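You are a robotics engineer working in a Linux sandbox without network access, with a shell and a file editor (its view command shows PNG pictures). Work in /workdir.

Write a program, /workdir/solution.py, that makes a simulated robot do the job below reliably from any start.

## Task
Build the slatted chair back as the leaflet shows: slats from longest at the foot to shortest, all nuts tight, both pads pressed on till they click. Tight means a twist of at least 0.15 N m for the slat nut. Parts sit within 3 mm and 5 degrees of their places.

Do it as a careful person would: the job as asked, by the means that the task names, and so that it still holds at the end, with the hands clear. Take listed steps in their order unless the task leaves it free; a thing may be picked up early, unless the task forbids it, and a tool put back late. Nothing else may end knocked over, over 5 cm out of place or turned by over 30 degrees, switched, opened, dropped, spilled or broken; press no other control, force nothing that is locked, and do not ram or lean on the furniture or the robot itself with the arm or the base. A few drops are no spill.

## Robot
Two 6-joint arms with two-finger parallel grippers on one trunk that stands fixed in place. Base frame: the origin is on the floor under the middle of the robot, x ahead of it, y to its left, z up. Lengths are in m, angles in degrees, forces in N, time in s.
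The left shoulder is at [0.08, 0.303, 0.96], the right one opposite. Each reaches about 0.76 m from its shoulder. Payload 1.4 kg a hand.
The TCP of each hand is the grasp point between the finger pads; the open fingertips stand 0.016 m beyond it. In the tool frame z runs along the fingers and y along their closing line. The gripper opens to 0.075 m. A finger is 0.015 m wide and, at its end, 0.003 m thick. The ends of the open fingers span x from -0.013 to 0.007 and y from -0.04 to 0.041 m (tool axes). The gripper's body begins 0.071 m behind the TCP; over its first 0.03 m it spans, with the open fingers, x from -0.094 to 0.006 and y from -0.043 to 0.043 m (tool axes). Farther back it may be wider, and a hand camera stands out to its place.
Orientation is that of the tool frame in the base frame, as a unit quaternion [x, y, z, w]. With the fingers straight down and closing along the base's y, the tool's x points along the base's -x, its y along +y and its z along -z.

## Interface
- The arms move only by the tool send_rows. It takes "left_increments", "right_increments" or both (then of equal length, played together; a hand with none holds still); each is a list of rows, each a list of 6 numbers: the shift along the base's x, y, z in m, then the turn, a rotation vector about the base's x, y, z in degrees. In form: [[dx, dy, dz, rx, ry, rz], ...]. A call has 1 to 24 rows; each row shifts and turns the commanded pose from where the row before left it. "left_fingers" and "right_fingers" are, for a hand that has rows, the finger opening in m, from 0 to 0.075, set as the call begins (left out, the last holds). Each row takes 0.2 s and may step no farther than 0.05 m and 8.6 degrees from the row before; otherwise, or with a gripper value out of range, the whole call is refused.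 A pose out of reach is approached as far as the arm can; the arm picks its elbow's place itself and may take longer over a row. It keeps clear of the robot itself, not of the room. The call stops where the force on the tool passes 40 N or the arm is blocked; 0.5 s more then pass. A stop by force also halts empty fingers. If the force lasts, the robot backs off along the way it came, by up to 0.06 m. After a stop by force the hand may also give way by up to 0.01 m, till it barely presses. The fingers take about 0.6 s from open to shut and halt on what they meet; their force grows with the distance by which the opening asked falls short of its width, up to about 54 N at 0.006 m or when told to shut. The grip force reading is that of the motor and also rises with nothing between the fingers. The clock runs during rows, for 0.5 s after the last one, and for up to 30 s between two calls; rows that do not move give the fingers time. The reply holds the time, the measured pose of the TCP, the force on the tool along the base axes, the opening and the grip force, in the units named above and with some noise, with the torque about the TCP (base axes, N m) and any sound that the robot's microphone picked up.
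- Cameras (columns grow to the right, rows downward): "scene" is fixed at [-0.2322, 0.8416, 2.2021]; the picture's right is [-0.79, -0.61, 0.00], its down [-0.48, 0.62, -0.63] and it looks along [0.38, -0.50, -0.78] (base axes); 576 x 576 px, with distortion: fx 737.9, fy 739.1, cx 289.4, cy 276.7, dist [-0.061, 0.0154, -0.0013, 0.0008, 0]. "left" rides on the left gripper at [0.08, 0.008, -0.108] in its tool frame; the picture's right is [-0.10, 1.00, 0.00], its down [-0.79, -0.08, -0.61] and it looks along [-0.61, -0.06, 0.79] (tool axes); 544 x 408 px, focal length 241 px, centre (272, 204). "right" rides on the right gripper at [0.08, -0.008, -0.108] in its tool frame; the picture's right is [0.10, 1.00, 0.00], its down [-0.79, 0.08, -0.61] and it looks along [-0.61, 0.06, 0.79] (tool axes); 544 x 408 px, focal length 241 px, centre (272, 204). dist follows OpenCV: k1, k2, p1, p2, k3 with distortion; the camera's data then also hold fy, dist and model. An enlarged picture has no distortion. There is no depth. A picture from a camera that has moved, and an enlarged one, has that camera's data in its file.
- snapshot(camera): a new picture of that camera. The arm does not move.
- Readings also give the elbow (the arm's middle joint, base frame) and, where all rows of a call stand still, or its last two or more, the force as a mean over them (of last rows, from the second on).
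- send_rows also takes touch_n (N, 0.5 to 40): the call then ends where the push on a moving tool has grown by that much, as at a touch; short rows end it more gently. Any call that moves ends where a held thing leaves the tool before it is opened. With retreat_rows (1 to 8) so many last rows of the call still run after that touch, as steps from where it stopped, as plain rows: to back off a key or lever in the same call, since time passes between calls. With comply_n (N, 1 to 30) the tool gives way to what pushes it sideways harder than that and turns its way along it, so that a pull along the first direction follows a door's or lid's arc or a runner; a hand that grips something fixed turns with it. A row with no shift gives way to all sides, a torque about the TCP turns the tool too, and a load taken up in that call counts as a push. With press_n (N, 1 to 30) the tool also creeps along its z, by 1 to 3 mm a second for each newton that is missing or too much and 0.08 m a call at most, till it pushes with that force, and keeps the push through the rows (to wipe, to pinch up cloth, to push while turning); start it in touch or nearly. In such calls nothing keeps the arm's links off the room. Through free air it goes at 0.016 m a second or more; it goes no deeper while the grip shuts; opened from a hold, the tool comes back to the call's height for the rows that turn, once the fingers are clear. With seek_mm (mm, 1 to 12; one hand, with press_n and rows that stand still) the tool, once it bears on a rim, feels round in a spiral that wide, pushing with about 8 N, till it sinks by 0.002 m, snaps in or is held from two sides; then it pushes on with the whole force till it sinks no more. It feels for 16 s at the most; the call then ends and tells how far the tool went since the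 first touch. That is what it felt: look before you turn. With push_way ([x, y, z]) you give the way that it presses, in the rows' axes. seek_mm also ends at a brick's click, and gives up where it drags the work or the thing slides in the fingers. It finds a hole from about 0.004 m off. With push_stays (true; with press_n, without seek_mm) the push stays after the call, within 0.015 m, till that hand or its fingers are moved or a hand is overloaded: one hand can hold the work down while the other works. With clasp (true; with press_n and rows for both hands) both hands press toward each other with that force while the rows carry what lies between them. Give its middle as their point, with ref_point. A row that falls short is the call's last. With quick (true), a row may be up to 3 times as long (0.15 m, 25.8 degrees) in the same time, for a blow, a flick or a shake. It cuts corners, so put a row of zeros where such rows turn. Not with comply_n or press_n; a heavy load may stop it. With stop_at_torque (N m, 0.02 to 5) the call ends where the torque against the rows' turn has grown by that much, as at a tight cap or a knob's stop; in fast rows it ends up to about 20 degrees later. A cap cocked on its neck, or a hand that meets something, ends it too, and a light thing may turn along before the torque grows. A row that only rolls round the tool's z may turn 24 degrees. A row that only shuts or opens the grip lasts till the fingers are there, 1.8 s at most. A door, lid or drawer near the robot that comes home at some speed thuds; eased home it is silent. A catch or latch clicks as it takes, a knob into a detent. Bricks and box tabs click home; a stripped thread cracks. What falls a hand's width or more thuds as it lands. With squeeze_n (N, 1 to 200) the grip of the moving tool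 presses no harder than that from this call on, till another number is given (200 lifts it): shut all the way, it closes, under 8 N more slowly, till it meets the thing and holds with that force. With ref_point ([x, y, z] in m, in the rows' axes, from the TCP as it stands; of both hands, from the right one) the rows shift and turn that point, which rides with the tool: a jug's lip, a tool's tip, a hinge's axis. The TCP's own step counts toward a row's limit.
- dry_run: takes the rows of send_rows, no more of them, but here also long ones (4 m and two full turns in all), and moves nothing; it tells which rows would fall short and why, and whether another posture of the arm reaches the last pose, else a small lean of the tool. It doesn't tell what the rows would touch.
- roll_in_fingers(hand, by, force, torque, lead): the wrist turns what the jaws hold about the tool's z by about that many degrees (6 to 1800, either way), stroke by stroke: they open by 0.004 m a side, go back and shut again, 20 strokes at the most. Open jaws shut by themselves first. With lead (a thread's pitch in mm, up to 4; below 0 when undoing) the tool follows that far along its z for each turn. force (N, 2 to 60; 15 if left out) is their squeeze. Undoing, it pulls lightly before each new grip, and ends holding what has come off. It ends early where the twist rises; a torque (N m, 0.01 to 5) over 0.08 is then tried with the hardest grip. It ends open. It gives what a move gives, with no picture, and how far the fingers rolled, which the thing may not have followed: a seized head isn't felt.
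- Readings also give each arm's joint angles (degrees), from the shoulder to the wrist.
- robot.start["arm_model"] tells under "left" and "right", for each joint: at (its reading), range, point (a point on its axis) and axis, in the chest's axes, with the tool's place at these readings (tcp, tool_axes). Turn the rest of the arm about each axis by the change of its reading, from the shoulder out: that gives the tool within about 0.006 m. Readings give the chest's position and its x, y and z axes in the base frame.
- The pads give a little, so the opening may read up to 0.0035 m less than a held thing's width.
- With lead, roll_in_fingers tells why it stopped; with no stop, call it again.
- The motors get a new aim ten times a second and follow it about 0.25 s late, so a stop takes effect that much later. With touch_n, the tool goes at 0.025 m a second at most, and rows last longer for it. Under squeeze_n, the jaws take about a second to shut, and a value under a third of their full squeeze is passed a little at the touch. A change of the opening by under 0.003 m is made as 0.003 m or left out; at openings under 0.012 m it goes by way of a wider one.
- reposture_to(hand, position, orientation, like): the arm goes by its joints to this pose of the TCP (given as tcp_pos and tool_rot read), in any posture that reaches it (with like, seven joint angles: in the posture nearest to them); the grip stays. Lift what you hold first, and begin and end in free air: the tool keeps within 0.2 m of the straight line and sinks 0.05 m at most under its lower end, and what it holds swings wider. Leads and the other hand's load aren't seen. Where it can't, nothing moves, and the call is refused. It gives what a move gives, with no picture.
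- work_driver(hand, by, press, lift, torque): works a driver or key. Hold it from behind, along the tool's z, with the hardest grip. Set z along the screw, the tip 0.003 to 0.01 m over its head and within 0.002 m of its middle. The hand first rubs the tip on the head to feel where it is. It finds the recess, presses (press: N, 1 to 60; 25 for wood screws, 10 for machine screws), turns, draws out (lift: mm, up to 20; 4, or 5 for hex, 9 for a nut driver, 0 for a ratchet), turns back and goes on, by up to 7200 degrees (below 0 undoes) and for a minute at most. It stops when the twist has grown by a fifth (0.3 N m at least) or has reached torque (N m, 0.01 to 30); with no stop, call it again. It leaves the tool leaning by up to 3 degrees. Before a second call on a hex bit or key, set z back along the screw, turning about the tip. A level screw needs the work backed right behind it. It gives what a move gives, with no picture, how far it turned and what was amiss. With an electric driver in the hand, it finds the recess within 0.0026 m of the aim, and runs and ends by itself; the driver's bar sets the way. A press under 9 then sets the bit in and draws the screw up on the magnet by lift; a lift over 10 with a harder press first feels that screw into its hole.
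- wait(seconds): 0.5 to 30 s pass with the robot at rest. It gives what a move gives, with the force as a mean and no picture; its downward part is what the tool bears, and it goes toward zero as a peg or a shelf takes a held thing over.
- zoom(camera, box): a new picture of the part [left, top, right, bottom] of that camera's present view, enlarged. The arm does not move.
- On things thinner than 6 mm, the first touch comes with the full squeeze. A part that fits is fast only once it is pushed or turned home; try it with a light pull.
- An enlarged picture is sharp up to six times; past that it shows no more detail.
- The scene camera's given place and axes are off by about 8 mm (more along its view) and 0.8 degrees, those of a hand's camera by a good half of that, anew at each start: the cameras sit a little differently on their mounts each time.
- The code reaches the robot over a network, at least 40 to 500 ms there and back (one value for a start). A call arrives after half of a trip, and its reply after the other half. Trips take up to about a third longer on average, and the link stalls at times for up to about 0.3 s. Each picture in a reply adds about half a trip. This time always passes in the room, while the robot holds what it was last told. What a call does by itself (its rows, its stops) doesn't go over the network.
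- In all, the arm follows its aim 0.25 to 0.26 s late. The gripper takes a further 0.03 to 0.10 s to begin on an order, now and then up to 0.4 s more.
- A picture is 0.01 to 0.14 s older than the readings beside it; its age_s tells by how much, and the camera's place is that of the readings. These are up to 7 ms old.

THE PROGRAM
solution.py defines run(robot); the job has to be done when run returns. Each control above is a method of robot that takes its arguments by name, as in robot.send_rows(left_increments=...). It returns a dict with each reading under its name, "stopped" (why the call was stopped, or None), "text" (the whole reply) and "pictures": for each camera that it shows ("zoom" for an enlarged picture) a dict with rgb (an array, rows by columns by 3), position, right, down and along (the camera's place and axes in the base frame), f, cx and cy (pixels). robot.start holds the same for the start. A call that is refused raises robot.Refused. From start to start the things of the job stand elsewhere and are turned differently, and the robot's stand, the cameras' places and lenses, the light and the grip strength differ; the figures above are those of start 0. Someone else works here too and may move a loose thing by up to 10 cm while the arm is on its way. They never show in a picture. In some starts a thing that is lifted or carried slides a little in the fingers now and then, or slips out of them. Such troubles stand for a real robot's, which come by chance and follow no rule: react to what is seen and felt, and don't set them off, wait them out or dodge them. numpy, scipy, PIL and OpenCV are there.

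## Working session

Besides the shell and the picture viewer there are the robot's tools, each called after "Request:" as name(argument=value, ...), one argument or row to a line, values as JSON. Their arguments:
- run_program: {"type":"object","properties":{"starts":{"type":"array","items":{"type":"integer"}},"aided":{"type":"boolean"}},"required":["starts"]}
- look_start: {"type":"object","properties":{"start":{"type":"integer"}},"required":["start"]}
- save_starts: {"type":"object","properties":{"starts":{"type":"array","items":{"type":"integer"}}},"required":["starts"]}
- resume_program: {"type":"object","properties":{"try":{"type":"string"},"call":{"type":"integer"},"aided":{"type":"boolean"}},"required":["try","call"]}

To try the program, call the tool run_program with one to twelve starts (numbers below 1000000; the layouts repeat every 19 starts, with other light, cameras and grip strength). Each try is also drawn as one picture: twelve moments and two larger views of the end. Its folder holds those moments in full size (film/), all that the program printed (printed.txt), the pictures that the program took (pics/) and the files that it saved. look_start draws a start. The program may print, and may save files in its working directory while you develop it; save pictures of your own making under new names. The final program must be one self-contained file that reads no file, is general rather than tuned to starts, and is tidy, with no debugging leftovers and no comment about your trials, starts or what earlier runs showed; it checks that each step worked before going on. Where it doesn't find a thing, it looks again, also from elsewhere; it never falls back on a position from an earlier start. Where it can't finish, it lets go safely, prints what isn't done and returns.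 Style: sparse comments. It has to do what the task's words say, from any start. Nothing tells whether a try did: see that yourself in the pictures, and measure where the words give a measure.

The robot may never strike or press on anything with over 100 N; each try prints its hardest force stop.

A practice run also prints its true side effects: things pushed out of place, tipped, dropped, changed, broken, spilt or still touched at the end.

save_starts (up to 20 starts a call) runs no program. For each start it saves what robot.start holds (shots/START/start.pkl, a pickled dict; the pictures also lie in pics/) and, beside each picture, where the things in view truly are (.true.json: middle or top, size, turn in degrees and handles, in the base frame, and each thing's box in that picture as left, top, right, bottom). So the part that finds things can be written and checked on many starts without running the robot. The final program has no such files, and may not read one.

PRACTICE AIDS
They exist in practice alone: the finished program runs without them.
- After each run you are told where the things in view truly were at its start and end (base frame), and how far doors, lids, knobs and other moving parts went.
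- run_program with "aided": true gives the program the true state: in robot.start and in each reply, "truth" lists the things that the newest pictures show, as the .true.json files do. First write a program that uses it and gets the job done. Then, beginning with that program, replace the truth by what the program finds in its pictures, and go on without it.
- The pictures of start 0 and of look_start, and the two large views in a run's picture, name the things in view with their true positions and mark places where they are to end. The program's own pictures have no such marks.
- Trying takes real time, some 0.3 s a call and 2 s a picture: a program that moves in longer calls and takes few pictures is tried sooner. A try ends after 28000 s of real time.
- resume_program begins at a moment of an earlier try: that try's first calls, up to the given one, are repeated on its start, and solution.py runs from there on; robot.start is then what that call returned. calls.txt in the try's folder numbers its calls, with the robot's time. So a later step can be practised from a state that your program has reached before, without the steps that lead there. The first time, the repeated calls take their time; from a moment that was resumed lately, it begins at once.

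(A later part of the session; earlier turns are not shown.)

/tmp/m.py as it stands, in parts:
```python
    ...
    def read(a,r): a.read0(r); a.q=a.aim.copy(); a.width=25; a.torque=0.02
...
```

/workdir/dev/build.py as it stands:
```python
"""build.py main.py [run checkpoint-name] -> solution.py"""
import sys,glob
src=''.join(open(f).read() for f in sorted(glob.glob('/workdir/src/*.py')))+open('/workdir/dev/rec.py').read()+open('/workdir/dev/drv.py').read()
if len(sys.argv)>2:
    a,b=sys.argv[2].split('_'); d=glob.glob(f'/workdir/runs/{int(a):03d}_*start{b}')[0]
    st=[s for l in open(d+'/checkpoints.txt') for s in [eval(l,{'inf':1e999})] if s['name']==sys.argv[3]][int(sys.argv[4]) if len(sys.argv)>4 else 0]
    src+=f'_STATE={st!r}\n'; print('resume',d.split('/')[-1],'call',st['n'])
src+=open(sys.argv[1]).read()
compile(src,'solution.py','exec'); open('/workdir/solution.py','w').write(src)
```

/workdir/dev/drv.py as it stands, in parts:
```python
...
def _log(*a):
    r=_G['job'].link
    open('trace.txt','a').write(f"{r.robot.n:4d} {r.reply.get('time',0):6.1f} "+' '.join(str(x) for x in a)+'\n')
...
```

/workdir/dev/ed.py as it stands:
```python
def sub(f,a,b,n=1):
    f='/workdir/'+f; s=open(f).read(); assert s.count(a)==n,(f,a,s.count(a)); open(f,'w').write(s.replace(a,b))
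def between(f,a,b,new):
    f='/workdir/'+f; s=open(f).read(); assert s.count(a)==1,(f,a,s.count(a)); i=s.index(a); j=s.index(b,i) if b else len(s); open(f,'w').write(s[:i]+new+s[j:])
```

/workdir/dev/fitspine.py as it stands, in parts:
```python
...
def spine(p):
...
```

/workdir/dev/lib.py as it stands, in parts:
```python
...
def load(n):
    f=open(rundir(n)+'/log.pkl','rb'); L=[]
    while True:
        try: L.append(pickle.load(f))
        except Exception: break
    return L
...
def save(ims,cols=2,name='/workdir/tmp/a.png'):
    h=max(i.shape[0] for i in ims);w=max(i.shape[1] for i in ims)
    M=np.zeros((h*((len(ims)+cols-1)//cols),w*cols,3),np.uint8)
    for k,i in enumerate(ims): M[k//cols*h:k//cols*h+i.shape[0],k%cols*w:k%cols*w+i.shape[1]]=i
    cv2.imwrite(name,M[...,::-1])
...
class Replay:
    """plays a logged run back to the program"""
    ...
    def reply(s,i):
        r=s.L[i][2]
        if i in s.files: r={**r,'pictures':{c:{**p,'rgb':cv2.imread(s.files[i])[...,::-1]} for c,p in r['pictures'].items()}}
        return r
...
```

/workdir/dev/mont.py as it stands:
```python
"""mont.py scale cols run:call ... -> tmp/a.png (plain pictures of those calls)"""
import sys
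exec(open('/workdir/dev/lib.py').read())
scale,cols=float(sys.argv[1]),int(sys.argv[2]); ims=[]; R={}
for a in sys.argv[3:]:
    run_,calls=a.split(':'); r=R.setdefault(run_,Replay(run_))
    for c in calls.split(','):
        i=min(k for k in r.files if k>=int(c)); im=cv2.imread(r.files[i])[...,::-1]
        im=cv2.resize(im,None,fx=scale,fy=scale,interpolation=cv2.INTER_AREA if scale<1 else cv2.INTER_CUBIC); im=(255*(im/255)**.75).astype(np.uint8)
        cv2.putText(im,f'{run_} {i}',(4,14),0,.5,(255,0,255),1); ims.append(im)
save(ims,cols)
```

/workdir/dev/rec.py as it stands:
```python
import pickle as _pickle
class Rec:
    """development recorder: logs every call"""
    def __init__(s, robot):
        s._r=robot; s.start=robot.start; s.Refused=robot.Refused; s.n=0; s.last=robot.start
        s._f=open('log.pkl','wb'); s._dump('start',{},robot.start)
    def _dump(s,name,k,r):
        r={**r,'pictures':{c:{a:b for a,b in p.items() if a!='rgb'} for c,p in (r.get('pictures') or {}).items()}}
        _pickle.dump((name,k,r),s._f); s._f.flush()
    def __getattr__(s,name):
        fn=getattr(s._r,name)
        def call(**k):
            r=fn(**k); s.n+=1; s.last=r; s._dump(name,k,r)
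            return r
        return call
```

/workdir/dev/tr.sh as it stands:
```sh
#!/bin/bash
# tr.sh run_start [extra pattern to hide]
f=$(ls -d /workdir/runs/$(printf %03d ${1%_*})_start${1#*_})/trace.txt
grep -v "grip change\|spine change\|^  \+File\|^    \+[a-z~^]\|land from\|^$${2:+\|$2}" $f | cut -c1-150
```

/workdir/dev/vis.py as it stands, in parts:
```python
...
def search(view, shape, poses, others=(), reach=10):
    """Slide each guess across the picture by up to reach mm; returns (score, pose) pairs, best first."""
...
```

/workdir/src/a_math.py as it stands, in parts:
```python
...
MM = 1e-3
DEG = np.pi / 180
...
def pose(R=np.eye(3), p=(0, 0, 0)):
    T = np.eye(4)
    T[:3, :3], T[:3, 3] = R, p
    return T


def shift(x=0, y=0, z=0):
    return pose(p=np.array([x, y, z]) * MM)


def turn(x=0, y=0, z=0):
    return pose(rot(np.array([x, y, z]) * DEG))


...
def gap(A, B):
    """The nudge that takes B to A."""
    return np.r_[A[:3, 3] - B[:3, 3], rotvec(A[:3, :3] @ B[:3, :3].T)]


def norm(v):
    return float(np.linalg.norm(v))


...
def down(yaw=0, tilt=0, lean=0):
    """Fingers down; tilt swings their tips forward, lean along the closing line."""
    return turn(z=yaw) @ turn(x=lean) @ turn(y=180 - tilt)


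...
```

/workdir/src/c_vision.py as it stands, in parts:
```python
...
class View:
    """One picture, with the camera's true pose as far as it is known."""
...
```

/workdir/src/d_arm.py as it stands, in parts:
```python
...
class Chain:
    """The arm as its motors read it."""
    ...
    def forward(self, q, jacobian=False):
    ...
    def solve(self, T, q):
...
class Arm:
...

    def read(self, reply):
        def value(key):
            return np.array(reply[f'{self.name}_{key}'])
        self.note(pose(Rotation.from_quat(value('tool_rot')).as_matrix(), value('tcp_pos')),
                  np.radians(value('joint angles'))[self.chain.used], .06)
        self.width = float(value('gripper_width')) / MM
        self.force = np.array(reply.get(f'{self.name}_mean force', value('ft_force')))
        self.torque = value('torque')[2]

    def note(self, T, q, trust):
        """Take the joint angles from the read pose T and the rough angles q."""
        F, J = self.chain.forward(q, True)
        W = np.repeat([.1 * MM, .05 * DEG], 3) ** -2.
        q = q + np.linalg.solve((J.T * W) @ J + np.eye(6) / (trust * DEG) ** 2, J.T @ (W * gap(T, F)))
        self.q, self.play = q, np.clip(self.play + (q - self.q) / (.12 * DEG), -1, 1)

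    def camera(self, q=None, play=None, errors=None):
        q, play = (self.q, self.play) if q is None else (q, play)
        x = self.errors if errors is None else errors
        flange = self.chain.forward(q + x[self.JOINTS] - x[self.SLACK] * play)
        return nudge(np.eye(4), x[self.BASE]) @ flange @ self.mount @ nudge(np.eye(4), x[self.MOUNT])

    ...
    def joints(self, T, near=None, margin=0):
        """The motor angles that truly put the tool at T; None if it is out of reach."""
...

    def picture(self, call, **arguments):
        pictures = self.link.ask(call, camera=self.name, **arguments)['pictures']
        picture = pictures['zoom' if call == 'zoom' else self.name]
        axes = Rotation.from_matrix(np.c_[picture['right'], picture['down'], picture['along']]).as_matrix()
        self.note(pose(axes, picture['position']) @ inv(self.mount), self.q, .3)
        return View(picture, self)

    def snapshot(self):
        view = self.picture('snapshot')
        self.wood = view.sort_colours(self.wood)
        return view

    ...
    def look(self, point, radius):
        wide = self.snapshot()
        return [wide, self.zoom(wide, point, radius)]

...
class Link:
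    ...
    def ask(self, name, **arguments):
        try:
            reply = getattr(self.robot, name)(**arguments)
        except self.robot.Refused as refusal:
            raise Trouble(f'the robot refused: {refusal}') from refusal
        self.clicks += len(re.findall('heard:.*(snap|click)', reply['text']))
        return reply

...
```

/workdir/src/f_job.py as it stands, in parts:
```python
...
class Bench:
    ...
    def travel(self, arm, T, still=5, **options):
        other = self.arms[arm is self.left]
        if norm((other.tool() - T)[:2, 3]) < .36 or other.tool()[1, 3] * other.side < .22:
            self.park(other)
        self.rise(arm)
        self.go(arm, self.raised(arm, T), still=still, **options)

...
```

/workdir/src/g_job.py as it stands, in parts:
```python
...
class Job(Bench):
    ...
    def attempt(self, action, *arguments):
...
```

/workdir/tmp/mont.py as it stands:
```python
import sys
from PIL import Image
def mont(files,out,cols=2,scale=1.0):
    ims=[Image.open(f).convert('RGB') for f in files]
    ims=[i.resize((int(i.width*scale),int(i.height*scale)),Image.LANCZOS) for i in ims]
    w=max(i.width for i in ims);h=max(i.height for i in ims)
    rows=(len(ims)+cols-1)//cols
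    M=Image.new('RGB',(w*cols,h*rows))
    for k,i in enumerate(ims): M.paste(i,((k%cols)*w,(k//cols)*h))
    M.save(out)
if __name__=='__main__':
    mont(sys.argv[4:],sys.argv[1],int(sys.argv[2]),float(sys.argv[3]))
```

```bash
cd /workdir; cat > tmp/mt.py <<'E'
exec(open('/workdir/dev/lib.py').read())
for n in ['31_2','31_13','31_10','31_9','30_6','31_17']:
    L=load(n); 
    for h,side in(('left',1),('right',-1)):
        m=shift(80, 8 * side, -108) @ turn(z=5.6 * side) @ turn(y=-37.74) @ turn(z=90); A=[];b=[];ch=Chain(L[0][2],h); fk=[];fc=[];Rs=[]
        for i,(name,k,r) in enumerate(L):
            p=(r.get('pictures') or {}).get(h)
            if not p: continue
            s=r if h+'_tool_rot' in r else L[i-1][2]
            if h+'_tool_rot' not in s: continue
            C=pose(Rotation.from_matrix(np.c_[p['right'],p['down'],p['along']]).as_matrix(),p['position'])
            T=pose(Rotation.from_quat(s[h+'_tool_rot']).as_matrix(),s[h+'_tcp_pos'])
            A.append(np.c_[np.eye(3),T[:3,:3]]); b.append(gap(C,T@m)[:3]/MM)
            F=ch.forward(np.radians(s[h+'_joint angles'])[ch.used]); fk.append(gap(T,F)[:3]/MM); fc.append(gap(C,F@m)[:3]/MM)
        A=np.vstack(A); 
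        def f(b):
            b=np.concatenate(b); x=np.linalg.solve(A.T@A+np.eye(6)*.3,A.T@b); return x,np.median(np.abs(b-A@x).reshape(-1,3),0)*1.5
        x,res=f(b); x2,_=f(fk); x3,_=f(fc)
        print(n,h[0],'cam-tcp base',x[:3].round(1),'tool',x[3:].round(1),'res',res,'| tcp-fk',x2.round(1))
E
python3 tmp/mt.py
```

```text
31_2 l cam-tcp base [-0.  -0.1 -0.2] tool [-2.2 -0.4  2.4] res [0.18 0.2  0.16] | tcp-fk [ 0.   0.  -0.   0.  -0.  -0.1]
31_2 r cam-tcp base [0.4 1.  0.3] tool [-0.2  0.1  0.2] res [0.18 0.18 0.23] | tcp-fk [-0.1  0.  -0.1 -0.  -0.  -0.1]
31_13 l cam-tcp base [ 0.   0.2 -0.1] tool [-0.2 -0.3  0. ] res [0.22 0.15 0.27] | tcp-fk [-0.   0.   0.1 -0.1 -0.1  0. ]
31_13 r cam-tcp base [-0.4 -1.2  0.3] tool [-0.2  0.2  0.1] res [0.13 0.15 0.2 ] | tcp-fk [-0.  -0.   0.1  0.1  0.   0.1]
31_10 l cam-tcp base [0.1 0.1 0.2] tool [-0.1 -0.2  0.3] res [0.15 0.15 0.12] | tcp-fk [-0.1  0.2 -0.1 -0.  -0.1 -0.3]
31_10 r cam-tcp base [-0.2 -1.2  0.2] tool [-0.2  0.2  0.1] res [0.2  0.19 0.17] | tcp-fk [ 0.1  0.   0.1  0.1 -0.   0.1]
31_9 l cam-tcp base [-0.  -0.1  0.1] tool [-0.2 -0.2  0.2] res [0.18 0.14 0.18] | tcp-fk [ 0.  0.  0.  0.  0. -0.]
31_9 r cam-tcp base [0.1 1.2 0.2] tool [-0.2  0.2  0. ] res [0.16 0.2  0.2 ] | tcp-fk [ 0.   0.   0.1  0.  -0.  -0. ]
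30_6 l cam-tcp base [-0.  -0.1  0.1] tool [-0.2 -0.2  0.2] res [0.18 0.21 0.17] | tcp-fk [-0.  -0.1  0.1 -0.  -0.   0.1]
30_6 r cam-tcp base [0.  1.1 0.2] tool [-0.2  0.2  0. ] res [0.16 0.18 0.19] | tcp-fk [0.  0.  0.1 0.1 0.  0.1]
31_17 l cam-tcp base [ 0.2 -0.1  0.1] tool [-0.1 -0.1  0.1] res [0.14 0.2  0.17] | tcp-fk [-0.  -0.  -0.2 -0.   0.  -0.1]
31_17 r cam-tcp base [-0.8  1.   0.5] tool [-0.2  0.2  0.3] res [0.21 0.2  0.15] | tcp-fk [ 0. -0. -0.  0.  0.  0.]
```

```bash
cd /workdir; cat > tmp/mt.py <<'E'
exec(open('/workdir/dev/lib.py').read())
allr=[]
for n in ['31_2','31_13','31_10','31_9','30_6','31_17','31_4','31_5']:
    L=load(n); 
    for h,side in(('left',1),('right',-1)):
        m=shift(80, 8 * side, -108) @ turn(z=5.6 * side) @ turn(y=-37.74) @ turn(z=90); A=[];b=[];st=[];ro=[]
        for i,(name,k,r) in enumerate(L):
            p=(r.get('pictures') or {}).get(h)
            if not p or not i: continue
            s=L[i-1][2]
            if h+'_tool_rot' not in s: continue
            C=pose(Rotation.from_matrix(np.c_[p['right'],p['down'],p['along']]).as_matrix(),p['position'])
            T=pose(Rotation.from_quat(s[h+'_tool_rot']).as_matrix(),s[h+'_tcp_pos'])
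            rows=np.array(L[i-1][1].get(h+'_increments',[[0]*6]*9)); z=0
            while z<len(rows) and not np.abs(rows[-1-z]).max()>1e-9: z+=1
            A.append(np.c_[np.eye(3),T[:3,:3]]); b.append(gap(C,T@m)[:3]/MM); st.append(z); ro.append(norm(gap(C,T@m)[3:])/DEG)
        A=np.vstack(A); b=np.concatenate(b); w=np.ones(len(b))
        for _ in range(5):
            x=np.linalg.solve((A.T*w)@A+np.eye(6)*.3,A.T@(w*b)); w=1/(1+((b-A@x)/.4)**2)
        allr+=list(zip(st,np.linalg.norm((b-A@x).reshape(-1,3),axis=1),ro))
R=np.array(allr)
for s in np.unique(R[:,0]):
    k=R[:,0]==s; print(int(s),k.sum(),np.percentile(R[k,1],[50,90,97,100]),np.percentile(R[k,2],[50,90,97,100]))
E
python3 tmp/mt.py
```

```text
2 52 [0.27 0.42 0.51 0.61] [0.12 0.2  0.23 0.23]
3 224 [0.27 0.46 0.59 6.91] [0.11 0.17 0.2  0.23]
4 338 [0.28 0.45 0.55 0.82] [0.12 0.18 0.2  0.24]
5 940 [0.27 0.44 0.52 1.85] [0.12 0.18 0.2  0.43]
9 32 [0.3  0.47 0.52 0.61] [0.14 0.18 0.23 0.34]
```

```bash
cd /workdir; python3 - <<'E'
import cv2
im=cv2.imread('/workdir/runs/031_start5/film.png'); print(im.shape); h=im.shape[0]
cv2.imwrite('/workdir/tmp/a.png',im[int(h*.55):])
E
```

```text
(1000, 1280, 3)
```

View /workdir/tmp/a.png

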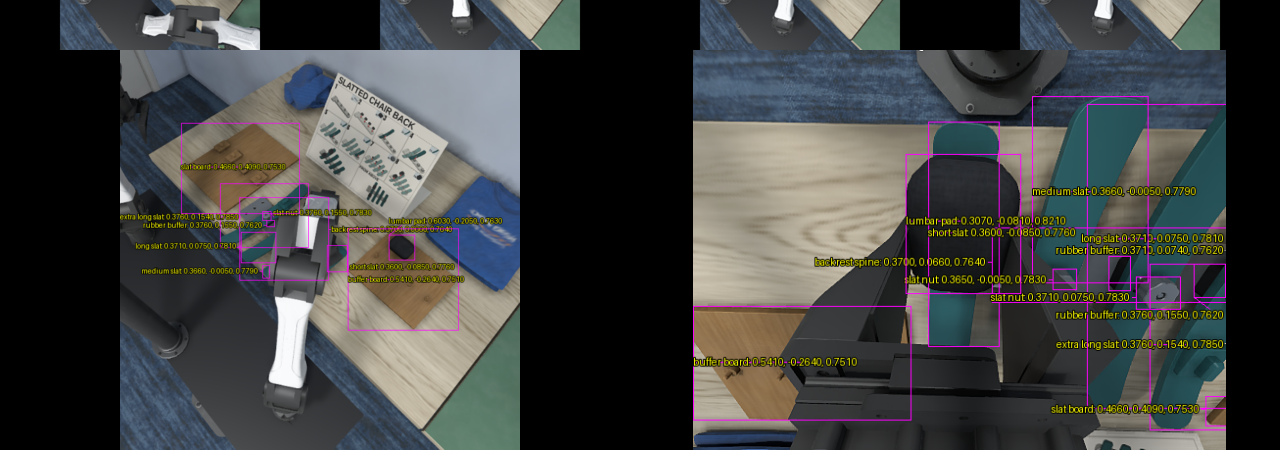

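```bash
cd /workdir; dev/tr.sh 31_9 | grep "twist\|TROUBLE\|=====\|!" | awk '/nut 1/{f=1} f' | sed 's/twist //; s/  */ /g' | cut -c1-135 | head -48; grep -c . runs/031_start9/calls.txt; grep -n "roll_in" runs/*/calls.txt | head -3
```

```text
 380 676.3 ===== nut 1
 443 807.3 left True by 225 w 25.0 from [-0.85 0.07 -0.99] T -0.01 [ 1.4 -0.2 -0.1] [(0.764, -90.0), (0.789, 45.0)]
 447 823.4 left True by 226 w 25.0 from [-1.65 -2.32 -0.83] T 0.03 [ 0.8 -0.3 -0.5] [(0.764, -90.0), (0.788, 176.0)]
 451 839.1 left True by 225 w 25.0 from [-1.66 -1.61 -1.47] T 0.03 [ 0.5 0.9 -0.3] [(0.764, -90.0), (0.787, -49.0)]
 456 856.1 left True by 225 w 25.0 from [-0.15 -0.93 -0.09] T 0.03 [ 2.1 -1. 0. ] [(0.764, -90.0), (0.787, 83.0)]
 460 872.2 left True by 225 w 25.0 from [-0.71 -1.5 -0.74] T 0.05 [ 1.9 -0.3 -0.8] [(0.764, -90.0), (0.786, -144.0)]
 464 888.3 left True by 225 w 24.6 from [-1. -2.43 -0.61] T 0.02 [ 1.6 0.8 -1.1] [(0.764, -90.0), (0.786, -12.0)]
 469 905.4 left True by 225 w 24.3 from [-0.73 -2.34 -0.82] T 0.04 [ 1.1 0.1 -0.5] [(0.764, -90.0), (0.785, 118.0)]
 473 921.5 left True by 225 w 24.0 from [-1.01 -1.61 -1.07] T 0.02 [ 0.9 -1.4 -0.7] [(0.764, -90.0), (0.784, -112.0)]
 477 938.0 left True by 226 w 23.4 from [-1.22 -1.88 -0.49] T 0.01 [-0.3 0.4 -1.3] [(0.764, -90.0), (0.784, 15.0)]
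 482 948.6 ! ['stopped in row 14 (left hand): the torque grew by the amount asked; the commanded pose is now the measured one']
 482 952.5 left False by 111 w 23.7 from [-1.04 -1.44 0.06] T 0.01 [0.8 2. 1.4] [(0.764, -90.0), (0.783, -91.0)]
 483 953.9 left True by 0 w 23.4 from [0.36 1.7 0.14] T 0.26 [ 0.89 1.09 -1.36] [(0.764, -90.0), (0.783, -91.0)]
 484 955.6 left True by 0 w 23.4 from [0.36 1.7 0.14] T 0.62 [ 1.36 -0.16 -1.51] [(0.764, -90.0), (0.783, -91.0)]
 489 960.4 ===== nut 2
 531 1044.2 left True by 225 w 23.7 from [-0.71 -1.77 -1.08] T 0.05 [ 0. -0.9 0.9] [(0.764, -90.0), (0.789, -132.0)]
 535 1059.7 left True by 225 w 23.4 from [-1.05 -2.68 -0.96] T 0.04 [-0.5 -0.5 1.4] [(0.764, -90.0), (0.788, 4.0)]
 539 1075.4 left True by 225 w 23.4 from [-1. -2.02 -0.56] T 0.05 [-0.1 -0.1 2.1] [(0.764, -90.0), (0.787, 138.0)]
 544 1091.2 left True by 225 w 23.4 from [-0.59 -1.06 -1.65] T 0.01 [ 0.6 -0.5 0.9] [(0.764, -90.0), (0.787, -87.0)]
 548 1107.0 left True by 225 w 23.4 from [-0.9 -2.49 -0.13] T 0.03 [ 1.6 -0.8 0.2] [(0.764, -90.0), (0.786, 48.0)]
 552 1122.6 left True by 226 w 23.4 from [-0.68 -1.8 0.27] T 0.04 [ 1.2 -1.1 0.7] [(0.764, -90.0), (0.786, -178.0)]
 557 1138.5 left True by 225 w 23.4 from [-0.64 -1.98 0.46] T 0.04 [-0.5 -0.7 0.1] [(0.764, -90.0), (0.785, -42.0)]
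 561 1154.0 left True by 225 w 23.4 from [-0.77 -2.18 0.05] T 0.04 [-0.5 0.1 1. ] [(0.764, -90.0), (0.784, 92.0)]
 565 1169.3 left True by 225 w 23.4 from [-0.81 -2.04 0.21] T 0.07 [ 0.9 -0.4 0.8] [(0.764, -90.0), (0.784, -132.0)]
 570 1179.9 ! ['stopped in row 19 (left hand): the torque grew by the amount asked; the commanded pose is now the measured one']
 570 1184.5 left False by 148 w 24.3 from [-1.32 -2.19 -0.07] T -0.1 [ 0.5 2.5 -1.8] [(0.764, -90.0), (0.783, 89.0)]
 571 1186.1 left True by -2 w 24.0 from [-0.14 7.14 -0.29] T 0.25 [ 0.26 0.89 -2.46] [(0.764, -90.0), (0.783, 89.0)]
 572 1187.9 left True by -2 w 24.0 from [-0.14 7.14 -0.29] T 0.59 [ 0.3 0.6 -1.48] [(0.764, -90.0), (0.783, 89.0)]
 577 1192.8 ===== nut 3
 651 1310.5 right True by 225 w 23.4 from [ 0.93 -0.48 0.92] T 0.01 [ 0.7 -0.6 1. ] [(0.764, -90.0), (0.789, 93.0)]
 654 1323.4 right True by 225 w 24.6 from [ 4.39 -2.22 -0.03] T 0.06 [0.5 0.4 0. ] [(0.764, -90.0), (0.788, -120.0)]
 657 1336.1 right True by 225 w 25.0 from [ 4.82 -2.17 2. ] T 0.03 [0.3 1. 0.6] [(0.764, -90.0), (0.787, 25.0)]
 662 1350.2 right True by 225 w 25.0 from [ 4.85 -1.39 3.95] T 0.06 [1. 1.2 0.4] [(0.764, -90.0), (0.787, 168.0)]
 665 1362.9 right True by 225 w 23.4 from [ 4.47 -1.93 3.36] T 0.01 [ 1.8 1. -0.1] [(0.764, -90.0), (0.786, -44.0)]
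 669 1376.8 right True by 225 w 23.4 from [ 4.16 -2.01 2.57] T 0.08 [1.9 0.7 0.4] [(0.764, -90.0), (0.786, 95.0)]
 674 1391.2 right True by 225 w 24.3 from [ 2.58 -1.35 2.9 ] T 0.05 [1. 0.3 0.6] [(0.764, -90.0), (0.785, -124.0)]
 678 1405.0 right True by 225 w 24.3 from [ 4.15 -2.62 0.84] T 0.07 [1.7 0.7 0.6] [(0.764, -90.0), (0.785, 37.0)]
 682 1418.9 right True by 225 w 23.4 from [ 2.15 -1.82 1.6 ] T 0.09 [1.5 2.6 0.5] [(0.764, -90.0), (0.784, -178.0)]
 686 1432.2 right True by 225 w 24.6 from [ 4.51 -2.47 3.69] T 0.21 [ 1.5 1.9 -0.1] [(0.764, -90.0), (0.783, -31.0)]
 689 1441.1 TROUBLE in tighten : the fingers did not close on the nut
 692 1446.3 ===== nut 3
 700 1455.2 ! ['stopped in row 10 (right hand): the held thing left the tool; the commanded pose is now the measured one']
 700 1458.5 right False by 102 w 0.0 from [-1.38 -0.5 4.74] T -0.03 [ 0.4 0.2 -0.1] [(0.764, -90.0), (0.783, -45.0)]
 701 1460.1 right True by 2 w 0.0 from [-2.31 4.31 11.31] T 0.01 [-1.84 -1.68 -0.14] [(0.764, -90.0), (0.783, -45.0)]
 702 1461.7 right True by 5 w 0.0 from [-2.31 4.31 11.31] T 0.02 [ 0.37 -0.41 0.59] [(0.764, -90.0), (0.783, -45.0)]
 703 1463.3 right True by 8 w 0.0 from [-2.31 4.31 11.31] T 0.02 [-0.46 -1.19 0.8 ] [(0.764, -90.0), (0.783, -45.0)]
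 704 1465.0 right True by 11 w 0.0 from [-2.31 4.31 11.31] T 0.01 [-1.95 -2.42 0.39] [(0.764, -90.0), (0.783, -45.0)]
 714 1481.5 ! ['stopped in row 7 (right hand): the held thing left the tool; the commanded pose is now the measured one']
1220
runs/021_start12/calls.txt:491:491 749.7 s roll_in_fingers
runs/021_start12/calls.txt:494:494 754.5 s roll_in_fingers
runs/021_start12/calls.txt:497:497 757.2 s roll_in_fingers
```

```bash
cd /workdir; python3 - <<'E'
exec(open('/workdir/dev/lib.py').read())
L=load('21_12')
for i,(n,k,r) in enumerate(L):
    if n=='roll_in_fingers':
        print(i,k,r['time'],[l[:200] for l in r['text'].split('\n') if not l.startswith(('left','chest','right','time'))],[(t['centre'],t['yaw']) for t in r.get('truth',[]) if 'nut' in t['name'] or 'spine' in t['name']][:3])
L=load('31_9')
t0=None
for i in range(651,666):
    n,k,r=L[i]
    if n=='send_rows':
        rows=np.array(k['right_increments']); print(i,len(rows),'%.1f'%(r['time']-(t0 or r['time'])),rows[:,5].round(0),{a:b for a,b in k.items() if 'incr' not in a}); t0=r['time']
E
```

```text
76 {'hand': 'right', 'by': 360, 'lead': 1.0, 'force': 15} 749.7 ['fingers rolled: 360.0', 'strokes: 4'] [([0.336, -0.072, 0.764], -91.0), ([0.333, 0.006, 0.788], 100.0)]
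79 {'hand': 'right', 'by': 720, 'lead': 1.0, 'force': 15} 754.5 ['fingers rolled: 0.0', 'strokes: 0', 'stopped: the jaws are shut, and hold nothing'] [([0.336, -0.072, 0.764], -91.0), ([0.328, -0.027, 0.763], -90.0)]
82 {'hand': 'right', 'by': 1800, 'lead': 1.0, 'force': 15, 'torque': 0.25} 757.2 ['fingers rolled: 0.0', 'strokes: 0', 'stopped: the jaws are shut, and hold nothing'] [([0.336, -0.072, 0.764], -91.0), ([0.328, -0.027, 0.763], -90.0)]
651 22 0.0 [ -1. -12. -12. -12.   0. -12. -12. -12. -12. -12. -12.  -0. -12. -12. -12. -12. -12. -12. -12. -12. -12. -12.] {'quick': True, 'stop_at_torque': 0.38}
652 24 5.8 [ 0.  0.  4. -0. -0. 20. 20. 20. 20. 20. 20.  0. 20. 20. 20. 20. 12. 12. -0.  0.  0.  0.  0.  0.] {'quick': True, 'right_fingers': 0.038}
653 1 1.7 [0.] {'squeeze_n': 42, 'right_fingers': 0.0}
654 23 5.4 [ -1. -12. -12.   0. -12. -12. -12. -12. -12. -12. -12.   0. -12. -12. -12. -12. -12. -12. -12. -12. -12.  -0. -12.] {'quick': True, 'stop_at_torque': 0.38}
655 24 5.8 [ 0.  0.  3. -0. -0. 20. 20. 20. 20. 20. 20. -0. 20. 20. 20. 20. 12. 12. -0.  0.  0.  0.  0.  0.] {'quick': True, 'right_fingers': 0.038}
656 1 1.4 [0.] {'squeeze_n': 42, 'right_fingers': 0.0}
657 23 5.5 [ -1. -12. -12.   0. -12. -12. -12. -12. -12. -12. -12.   0. -12. -12. -12. -12. -12. -12. -12. -12.   0. -12. -12.] {'quick': True, 'stop_at_torque': 0.38}
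658 13 3.6 [ 0.  0.  4. -0. -0. 20. 20. 20. 20. 20.  0. 20.  0.] {'quick': True, 'right_fingers': 0.038}
659 12 3.3 [20. 20. 20. 20. 12. 12. -0.  0.  0.  0.  0.  0.] {'quick': True, 'right_fingers': 0.038}
661 1 1.9 [0.] {'squeeze_n': 42, 'right_fingers': 0.0}
662 22 5.3 [ -1. -12. -12. -12.   0. -12. -12. -12. -12. -12. -12.   0. -12. -12. -12. -12. -12. -12. -12. -12. -12. -12.] {'quick': True, 'stop_at_torque': 0.38}
663 24 5.8 [ 0.  0.  4. -0. -0. 20. 20. 20. 20. 20. 20.  0. 20. 20. 20. 20. 12. 12. -0.  0.  0.  0.  0.  0.] {'quick': True, 'right_fingers': 0.038}
664 1 1.4 [0.] {'squeeze_n': 42, 'right_fingers': 0.0}
665 23 5.5 [ -1. -12. -12.   0. -12. -12. -12. -12. -12. -12. -12.   0. -12. -12. -12. -12. -12. -12. -12. -12. -12.  -0. -12.] {'quick': True, 'stop_at_torque': 0.38}
```

```bash
cd /workdir; dev/tr.sh 31_9 | awk '/pad 1/{f=1} f' | grep -v "none at\|look " | cut -c1-140 | head -24;  dev/tr.sh 31_16 | awk '/pad 1/{f=1} f' | grep -v "none at\|look " | cut -c1-140 | head -16; dev/tr.sh 31_4 | awk '/pad 1/{f=1} f' | grep -v "none at\|look " | cut -c1-140 | head -12
```

```text
 955 1979.3 ===== pad 1
 958 1984.6 recognise pad 0.76 n 194 [ 497.71 -161.15  751.59] yaw 95.7 slope 34.1 moved [ 13.71   0.85  -3.14 -19.63 -31.42  78.11]
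 958 1984.6 plan [ 497.71 -161.15  751.59] yaw 95.7 slope 34.1 cost 13.6 ('right', 'tool yaw 96 tilt 1 lean -19')
 961 1994.0 recognise pad 0.79 n 232 [ 484.66 -166.17  759.34] yaw 94.0 slope 0.7 moved [-13.04  -5.03   7.75  -5.1   33.62  -1.78]
 961 1994.0 plan [ 484.66 -166.17  759.34] yaw 94.0 slope 0.7 cost 5.8 ('right', 'tool yaw 94 tilt -1 lean -0')
 964 2004.4 grasp right miss [ 0.35  0.01 -0.07  0.01 -0.03 -0.08] width 50.9
 967 2006.7 relay right
 970 2015.5 sight: part at [ -13.3  -241.8     4.5    -0.18   -3.19]
 972 2020.5 pushed: miss [ 0.21 -0.84  3.47 -0.05  0.07 -0.08] force [1.68 0.38 5.11]
 974 2024.3 plan [371.74 -46.49 786.13] yaw 1.1 slope 4.4 cost 0.2 ('left', 'tool yaw 1 tilt 4 lean 0')
 979 2036.9 recognise pad 0.79 n 223 [371.92 -53.11 787.39] yaw -2.7 slope 1.9 moved [ 0.18 -6.61  1.26 -0.2   2.52 -3.82]
 979 2036.9 plan [371.92 -53.11 787.39] yaw -2.7 slope 1.9 cost 0.6 ('left', 'tool yaw -3 tilt 2 lean -0')
 981 2042.5 TROUBLE in grasp : the fingers do not get down beside the pad
 981 2042.5 recover
 984 2047.6 ===== pad 1
 989 2057.7 recognise pad 0.81 n 182 [ 487.61 -284.22  764.41] yaw -88.0 slope 20.1 moved [ -6.39  -0.22   9.68 -29.37  -0.53 164.61]
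 989 2057.7 plan [ 487.61 -284.22  764.41] yaw -88.0 slope 20.1 cost 6.8 ('right', 'tool yaw -88 tilt 3 lean 17')
 992 2068.1 recognise pad 0.83 n 246 [ 492.66 -283.02  760.59] yaw -86.1 slope 0.3 moved [ 5.06  1.21 -3.81  1.33 19.86  1.86]
 992 2068.1 plan [ 492.66 -283.02  760.59] yaw -86.1 slope 0.3 cost 6.1 ('right', 'tool yaw -86 tilt 0 lean 0')
 995 2078.4 grasp right miss [-0.16 -0.12 -0.43 -0.17 -0.24  0.15] width 50.9
 998 2080.7 relay right
1001 2088.6 TROUBLE in see_spine : the spine is not where it was
1001 2088.6 recover
1006 2103.0 ===== pad 1
1175 2167.7 ===== pad 1
1179 2172.4 recognise pad 0.73 n 178 [ 601.03 -318.53  750.43] yaw 86.1 slope 25.1 moved [ 17.03  -2.53  -6.04  -8.16 -23.73  10.91]
1179 2172.4 plan [ 601.03 -318.53  750.43] yaw 86.1 slope 25.1 cost 11.5 ('right', 'tool yaw 86 tilt -4 lean -19')
1182 2182.2 recognise pad 0.84 n 210 [ 589.96 -318.56  760.46] yaw 90.7 slope 0.0 moved [-11.06  -0.03  10.03   4.81  24.54   4.56]
1182 2182.2 plan [ 589.96 -318.56  760.46] yaw 90.7 slope 0.0 cost 7.4 ('right', 'tool yaw 91 tilt -0 lean -3')
1185 2192.0 grasp right miss [-0.47 -0.01 -0.97 -0.01  0.05  0.14] width 50.8
1188 2194.1 relay right
1191 2201.6 sight: part at [ -17.93 -162.21   -7.07   -0.13  -12.69]
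1193 2206.5 pushed: miss [-1.67 -0.65  2.29 -0.29  0.18  0.15] force [-1.34 -0.08  5.2 ]
1195 2210.5 plan [406.17  -7.93 787.91] yaw -0.3 slope 4.3 cost 0.2 ('left', 'tool yaw -0 tilt 4 lean -0')
1202 2223.6 TROUBLE in pick : the pad is not where it was
1202 2223.6 recover
1204 2228.4 ===== pad 1
1212 2244.1 recognise pad 0.79 n 220 [ 591.77 -196.1   759.74] yaw -89.1 slope 21.3 moved [   3.77   -0.1     3.27   33.11    0.8  -175.99]
1212 2244.1 plan [ 591.77 -196.1   759.74] yaw -89.1 slope 21.3 cost 8.1 ('right', 'tool yaw 91 tilt 0 lean -12')
1215 2253.3 recognise pad 0.81 n 234 [ 588.74 -198.16  759.64] yaw -89.3 slope 0.2 moved [-3.03 -2.06 -0.1  -0.83 21.28 -0.28]
1597 2754.3 ===== pad 1
1601 2761.2 recognise pad 0.76 n 164 [ 489.73 -234.5   753.42] yaw 92.6 slope 5.0 moved [ 5.73 -4.5  -2.66 -3.94 -3.7  77.57]
1601 2761.2 plan [ 489.73 -234.5   753.42] yaw 92.6 slope 5.0 cost 4.0 ('right', 'tool yaw 92 tilt 19 lean 1')
1604 2767.6 recognise pad 0.83 n 246 [ 483.45 -238.52  760.58] yaw 93.6 slope 0.5 moved [-6.28 -4.02  7.16  1.18  4.93  1.01]
1604 2767.6 plan [ 483.45 -238.52  760.58] yaw 93.6 slope 0.5 cost 1.9 ('right', 'tool yaw 94 tilt 21 lean -0')
1607 2773.8 grasp right miss [-1.11 -3.96 -1.49 -0.04 -0.02 -0.28] width 50.8
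1610 2776.1 insert right
1613 2781.8 TROUBLE in see_spine : the spine is not where it was
1613 2781.8 recover
1619 2795.5 ===== pad 1
1621 2795.5 insert right
1626 2807.7 TROUBLE in see_spine : the spine is not where it was
```

```bash
cd /workdir; python3 dev/rp.py 31_9 957,969,978,982,1000,1001 .75 3 | tail -1; cp tmp/a.png tmp/b.png;  python3 dev/mont.py .75 3 31_16:1190,1197,1200 31_4:1609,1612,1618; python3 - <<'E'
import cv2,numpy as np
cv2.imwrite('/workdir/tmp/a.png',np.vstack([cv2.imread('/workdir/tmp/b.png'),cv2.imread('/workdir/tmp/a.png')]))
E
```

```text
log ends
```

View /workdir/tmp/a.png

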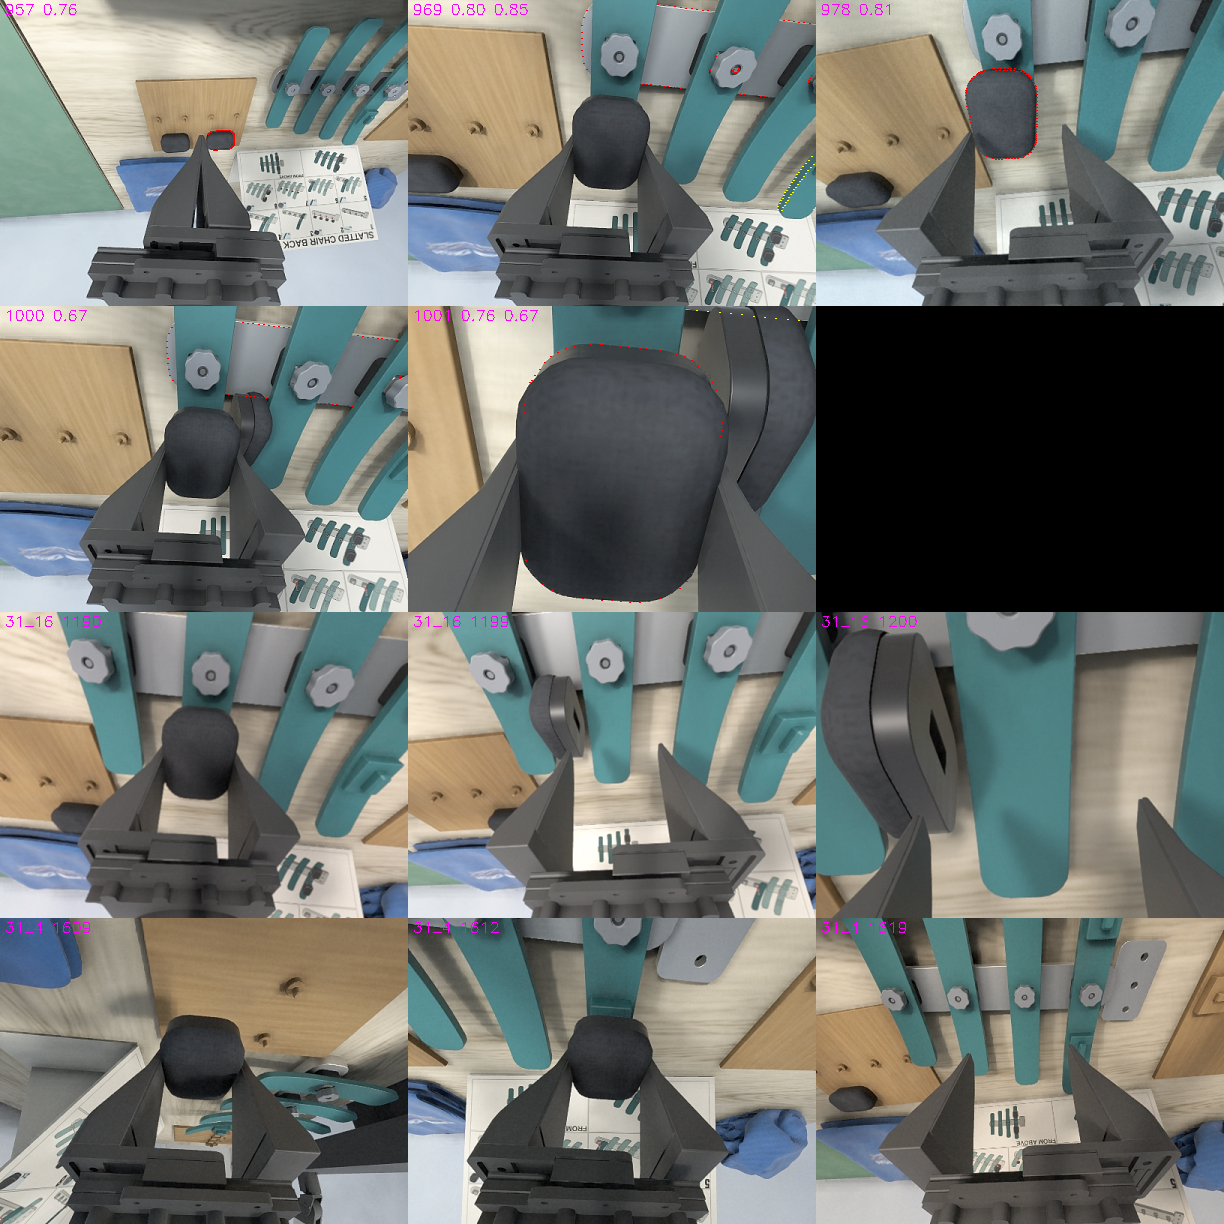

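```bash
cd /workdir; awk '$1>=498 && $1<=504' runs/031_start18/trace.txt | cut -c1-130 | head -8; python3 - <<'E'
import glob,re,numpy as np
np.set_printoptions(precision=1,suppress=True,linewidth=200)
M=[]
for d in sorted(glob.glob('/workdir/runs/03[01]_*')):
    step=''; big=[]; first=False
    for l in open(d+'/trace.txt'):
        if '=====' in l: step=l.split('=====')[1].strip()
        m=re.search(r'grasp (\w+) miss \[(.*)\]',l)
        if m and step: M.append((d[-2:],step,m[1],np.array(m[2].split(),float))); first=True
        m=re.search(r'grip change \[(.*)\]',l)
        if m:
            g=np.array(m[1].split(),float)
            if not first and (np.linalg.norm(g[:3])>2 or np.abs(g[3:5]).max()>3): big.append((l.split()[0],step[:8],g[:5]))
            first=False
    print(d[-12:],len(big),*[f'{a} {b} {c}' for a,b,c in big[:3]])
A=np.array([m[3] for m in M]); print(len(A),np.percentile(np.abs(A[:,:3]),[50,90,97,100],axis=0))
for m in M:
    if np.abs(m[3][:2]).max()>3.2: print(*m)
E
```

```text
 498  808.5 recognise nut 0.80 n 288 [ 462.52 -461.27  757.41] yaw -1.7 slope 0.3 moved [-2.27 -1.43  1.79 -0.14 -0.23 -0.19]
 498  808.5 plan [ 462.52 -461.27  757.41] yaw -1.7 slope 0.3 cost 0.0 ('right', 'tool yaw -2 tilt 0 lean -0')
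 501  814.4 grasp right miss [-0.03 -5.78  1.61 -0.15 -0.64 -0.2 ] width 26.4
 504  816.4 grip change [  0.12   2.48   1.1  -17.15   2.59   2.46] score 0.74
 504  816.4 relay right
 504  816.4 TROUBLE in relay : there is nowhere to put the nut down
 504  816.4 recover
s/030_start0 0
s/030_start1 2 207 buffer 3 [-0.6 -0.1  1.6  0.4 -3.1] 364 buffer 4 [-0.7 -0.1  4.3  0.4 -3.7]
/030_start14 0
s/030_start6 0
s/030_start7 0
s/030_start8 1 1222 nut 1 [ 2.2 -0.  -2.3 -0.3  2. ]
/031_start10 0
/031_start11 0
/031_start13 3 409 extra lo [ 0.2 -0.  -0.5 -0.1  3.3] 461 extra lo [ 0.4  0.  -0.9 -0.2  8.4] 474 extra lo [ 0.2 -0.  -1.  -0.2  9.2]
/031_start15 1 130 buffer 2 [-0.7 -0.   1.7 -0.1 -4.4]
/031_start16 7 91 buffer 1 [ 0.1  0.   2.2  0.3 -2.3] 115 buffer 1 [ 1.5 -0.1 -2.1 -0.6  0.6] 1191 pad 1 [ -3.4   0.2   3.9  -0.3 -11. ]
/031_start17 0
/031_start18 1 507 nut 2 [ 0.6  1.2 -1.1 -6.6 -0.8]
s/031_start2 0
s/031_start3 1 465 medium s [ 1.9  0.   5.2 -0.6 -0.5]
s/031_start4 5 160 buffer 2 [-0.7  0.1  1.5 -0.1 -4.9] 1621 pad 1 [ 1.9 -0.1  4.8 -0.1  3. ] 1626 pad 1 [ 1.6 -0.1  0.7  0.1  3.2]
s/031_start5 12 840 pad 1 [-1.8  0.   2.3 -1.1 -7.3] 844 pad 1 [ 1.7  0.1 -2.3  0.9  7.2] 850 pad 1 [-1.5  0.   2.  -0.5 -6.3]
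s/031_start9 1 1001 pad 1 [ -4.8   0.1   5.1  -0.1 -13.6]
168 [[0.7 0.6 1. ]
 [2.  1.4 2.2]
 [2.7 1.8 2.9]
 [4.  5.8 4.9]]
13 buffer 3 right [-0.1 -3.5 -0.4 -0.8  0.2 -0.3]
13 buffer 4 right [-4.  -0.3 -0.5  0.1  0.5  0.1]
18 nut 2 right [-0.  -5.8  1.6 -0.1 -0.6 -0.2]
t4 nut 1 right [ 3.5 -0.2  3.   0.  -0.7 -0.1]
t4 pad 1 right [-1.1 -4.  -1.5 -0.  -0.  -0.3]
```

```bash
cd /workdir; dev/tr.sh 31_11 | grep "nut none" | awk '$7<-380 || $8<-380' | cut -c1-100 | head -5; dev/tr.sh 31_15 | grep "look " | cut -c1-100 | awk 'NR>3' | head -12; python3 - <<'E'
exec(open('/workdir/dev/lib.py').read())
r=Replay('31_11'); ims=[]
for i in range(749,752): ims.append(cv2.resize(cv2.imread(r.files[i])[...,::-1],None,fx=.6,fy=.6))
for i in range(783,786): ims.append(cv2.resize(cv2.imread(r.files[i])[...,::-1],None,fx=.6,fy=.6)) if i in r.files else 0
save(ims,3)
E
```

```text
  72  190.3 look right [ 385.48 -326.86] from [ 252.99 -376.97 1015.97] yaw -1.3 slope 21.9
 117  258.2 look right [ 385.48 -326.86] from [ 253.31 -376.28 1011.33] yaw -1.7 slope 20.9
 150  309.5 look right [ 385.48 -326.86] from [ 252.47 -373.38 1013.5 ] yaw -1.3 slope 21.7
 191  370.8 look right [ 385.48 -326.86] from [ 251.6  -376.62 1015.19] yaw -1.5 slope 21.6
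 195  377.4 look right [ 624. -432.] from [ 567.65 -421.98  915.54] yaw 1.3 slope 21.6
 201  383.6 look right [ 542. -414.] from [ 520.36 -422.47  914.12] yaw 0.1 slope 10.5
 208  390.6 look right [ 540. -360.] from [ 516.09 -366.53  908.31] yaw 0.1 slope 9.4
 216  400.2 look right [ 315.48 -266.86] from [ 240.39 -314.4  1016.61] yaw -0.3 slope 13.4
 222  408.2 look right [ 536. -238.] from [ 511.29 -249.37  912.22] yaw -0.4 slope 9.9
 230  417.3 look right [ 485.48 -266.86] from [ 316.07 -279.76 1017.  ] yaw -0.1 slope 20.9
 234  422.9 look right [ 315.48 -446.86] from [ 211.34 -466.71 1011.79] yaw -0.8 slope 12.5
 237  427.1 look right [ 485.48 -446.86] from [ 320.45 -439.53 1012.38] yaw -0.3 slope 19.5
```

View /workdir/tmp/a.png

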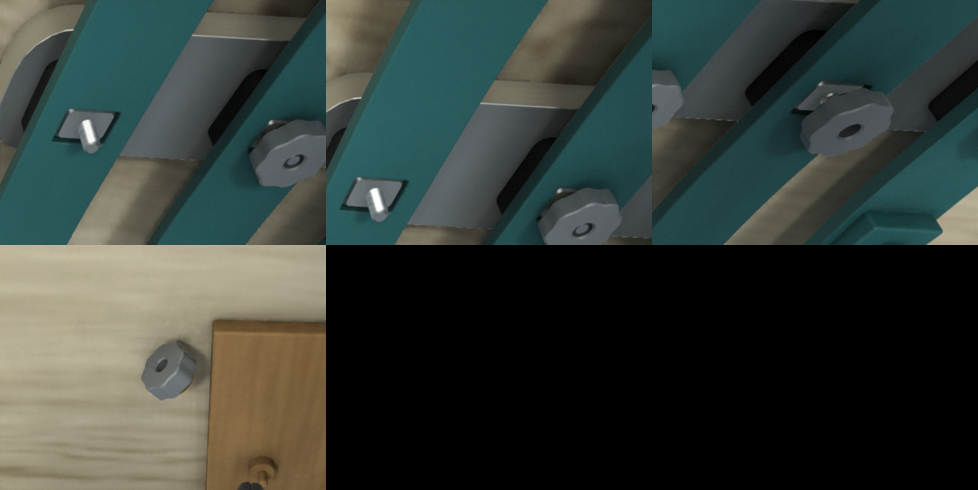

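```bash
cd /workdir; cp -r src src_031; python3 - <<'E'
exec(open('/workdir/dev/ed.py').read())
between('src/d_arm.py','    def read(self, reply):','    def camera(','''    def read(self, reply):
        def value(key):
            return np.array(reply[f'{self.name}_{key}'])
        q = np.radians(value('joint angles'))[self.chain.used]
        F, J = self.chain.forward(q, True)
        W = np.repeat([.1 * MM, .05 * DEG], 3) ** -2.
        miss = gap(pose(Rotation.from_quat(value('tool_rot')).as_matrix(), value('tcp_pos')), F)
        q += np.linalg.solve((J.T * W) @ J + np.eye(6) / (.06 * DEG) ** 2, J.T @ (W * miss))
        self.q, self.play = q, np.clip(self.play + (q - self.q) / (.12 * DEG), -1, 1)
        self.width = float(value('gripper_width')) / MM
        self.force = np.array(reply.get(f'{self.name}_mean force', value('ft_force')))
        self.torque = value('torque')[2]

''')
between('src/d_arm.py','    def picture(self','    def snapshot(','''    def picture(self, call, **arguments):
        pictures = self.link.ask(call, camera=self.name, **arguments)['pictures']
        return View(pictures['zoom' if call == 'zoom' else self.name], self)

''')
E
python3 - <<'E'
exec(open('/workdir/dev/lib.py').read())
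L=load('31_11')
for i in (783,748): 
    p=list(L[i][2]['pictures'].values())[0]; print(L[i][0],L[i][1],p)
E
```

```text
zoom {'camera': 'right', 'box': [193, 109, 284, 177]} {'position': array([ 0.16, -0.42,  1.03]), 'right': array([-0.1 ,  0.99,  0.04]), 'down': array([0.44, 0.01, 0.9 ]), 'along': array([ 0.89,  0.11, -0.44]), 'f': 1442.7, 'cx': 472.3, 'cy': 568.7, 'age_s': 0.026}
snapshot {'camera': 'right'} {'position': array([ 0.19, -0.28,  1.08]), 'right': array([-0.1 ,  0.99, -0.02]), 'down': array([0.42, 0.06, 0.91]), 'along': array([ 0.9 ,  0.09, -0.42]), 'f': 241.3, 'cx': 272.0, 'cy': 204.0, 'age_s': 0.024}
```

```bash
cd /workdir; cat > dev/e20.py <<'E'
@_guard
def run(job):
    job.attempt(job.calibrate)
    truth=job.link.robot.start['truth']; sp=[t for t in truth if 'spine' in t['name']][0]['centre']; arm=job.right
    for t in truth:
        if t['tilt']>5 and ('nut' in t['name'] or 'buffer' in t['name']):
            p=np.array(t['centre'])+np.r_[job.spine[:2,3]-sp[:2],job.table-.74]
            for yaw,tilt in ((0,0),(-70,0),(70,0),(0,20)):
                T=pose(p=[*p[:2],job.table+.068])@down(yaw,tilt)@shift(z=-16)
                if arm.joints(T,margin=1) is None: continue
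                job.travel(arm,T,fingers=45); arm.look(p,30); _log('CLOSE',t['name'],t['tilt'],p)
E
python3 dev/build.py dev/e20.py
```

```text
(no output)
```

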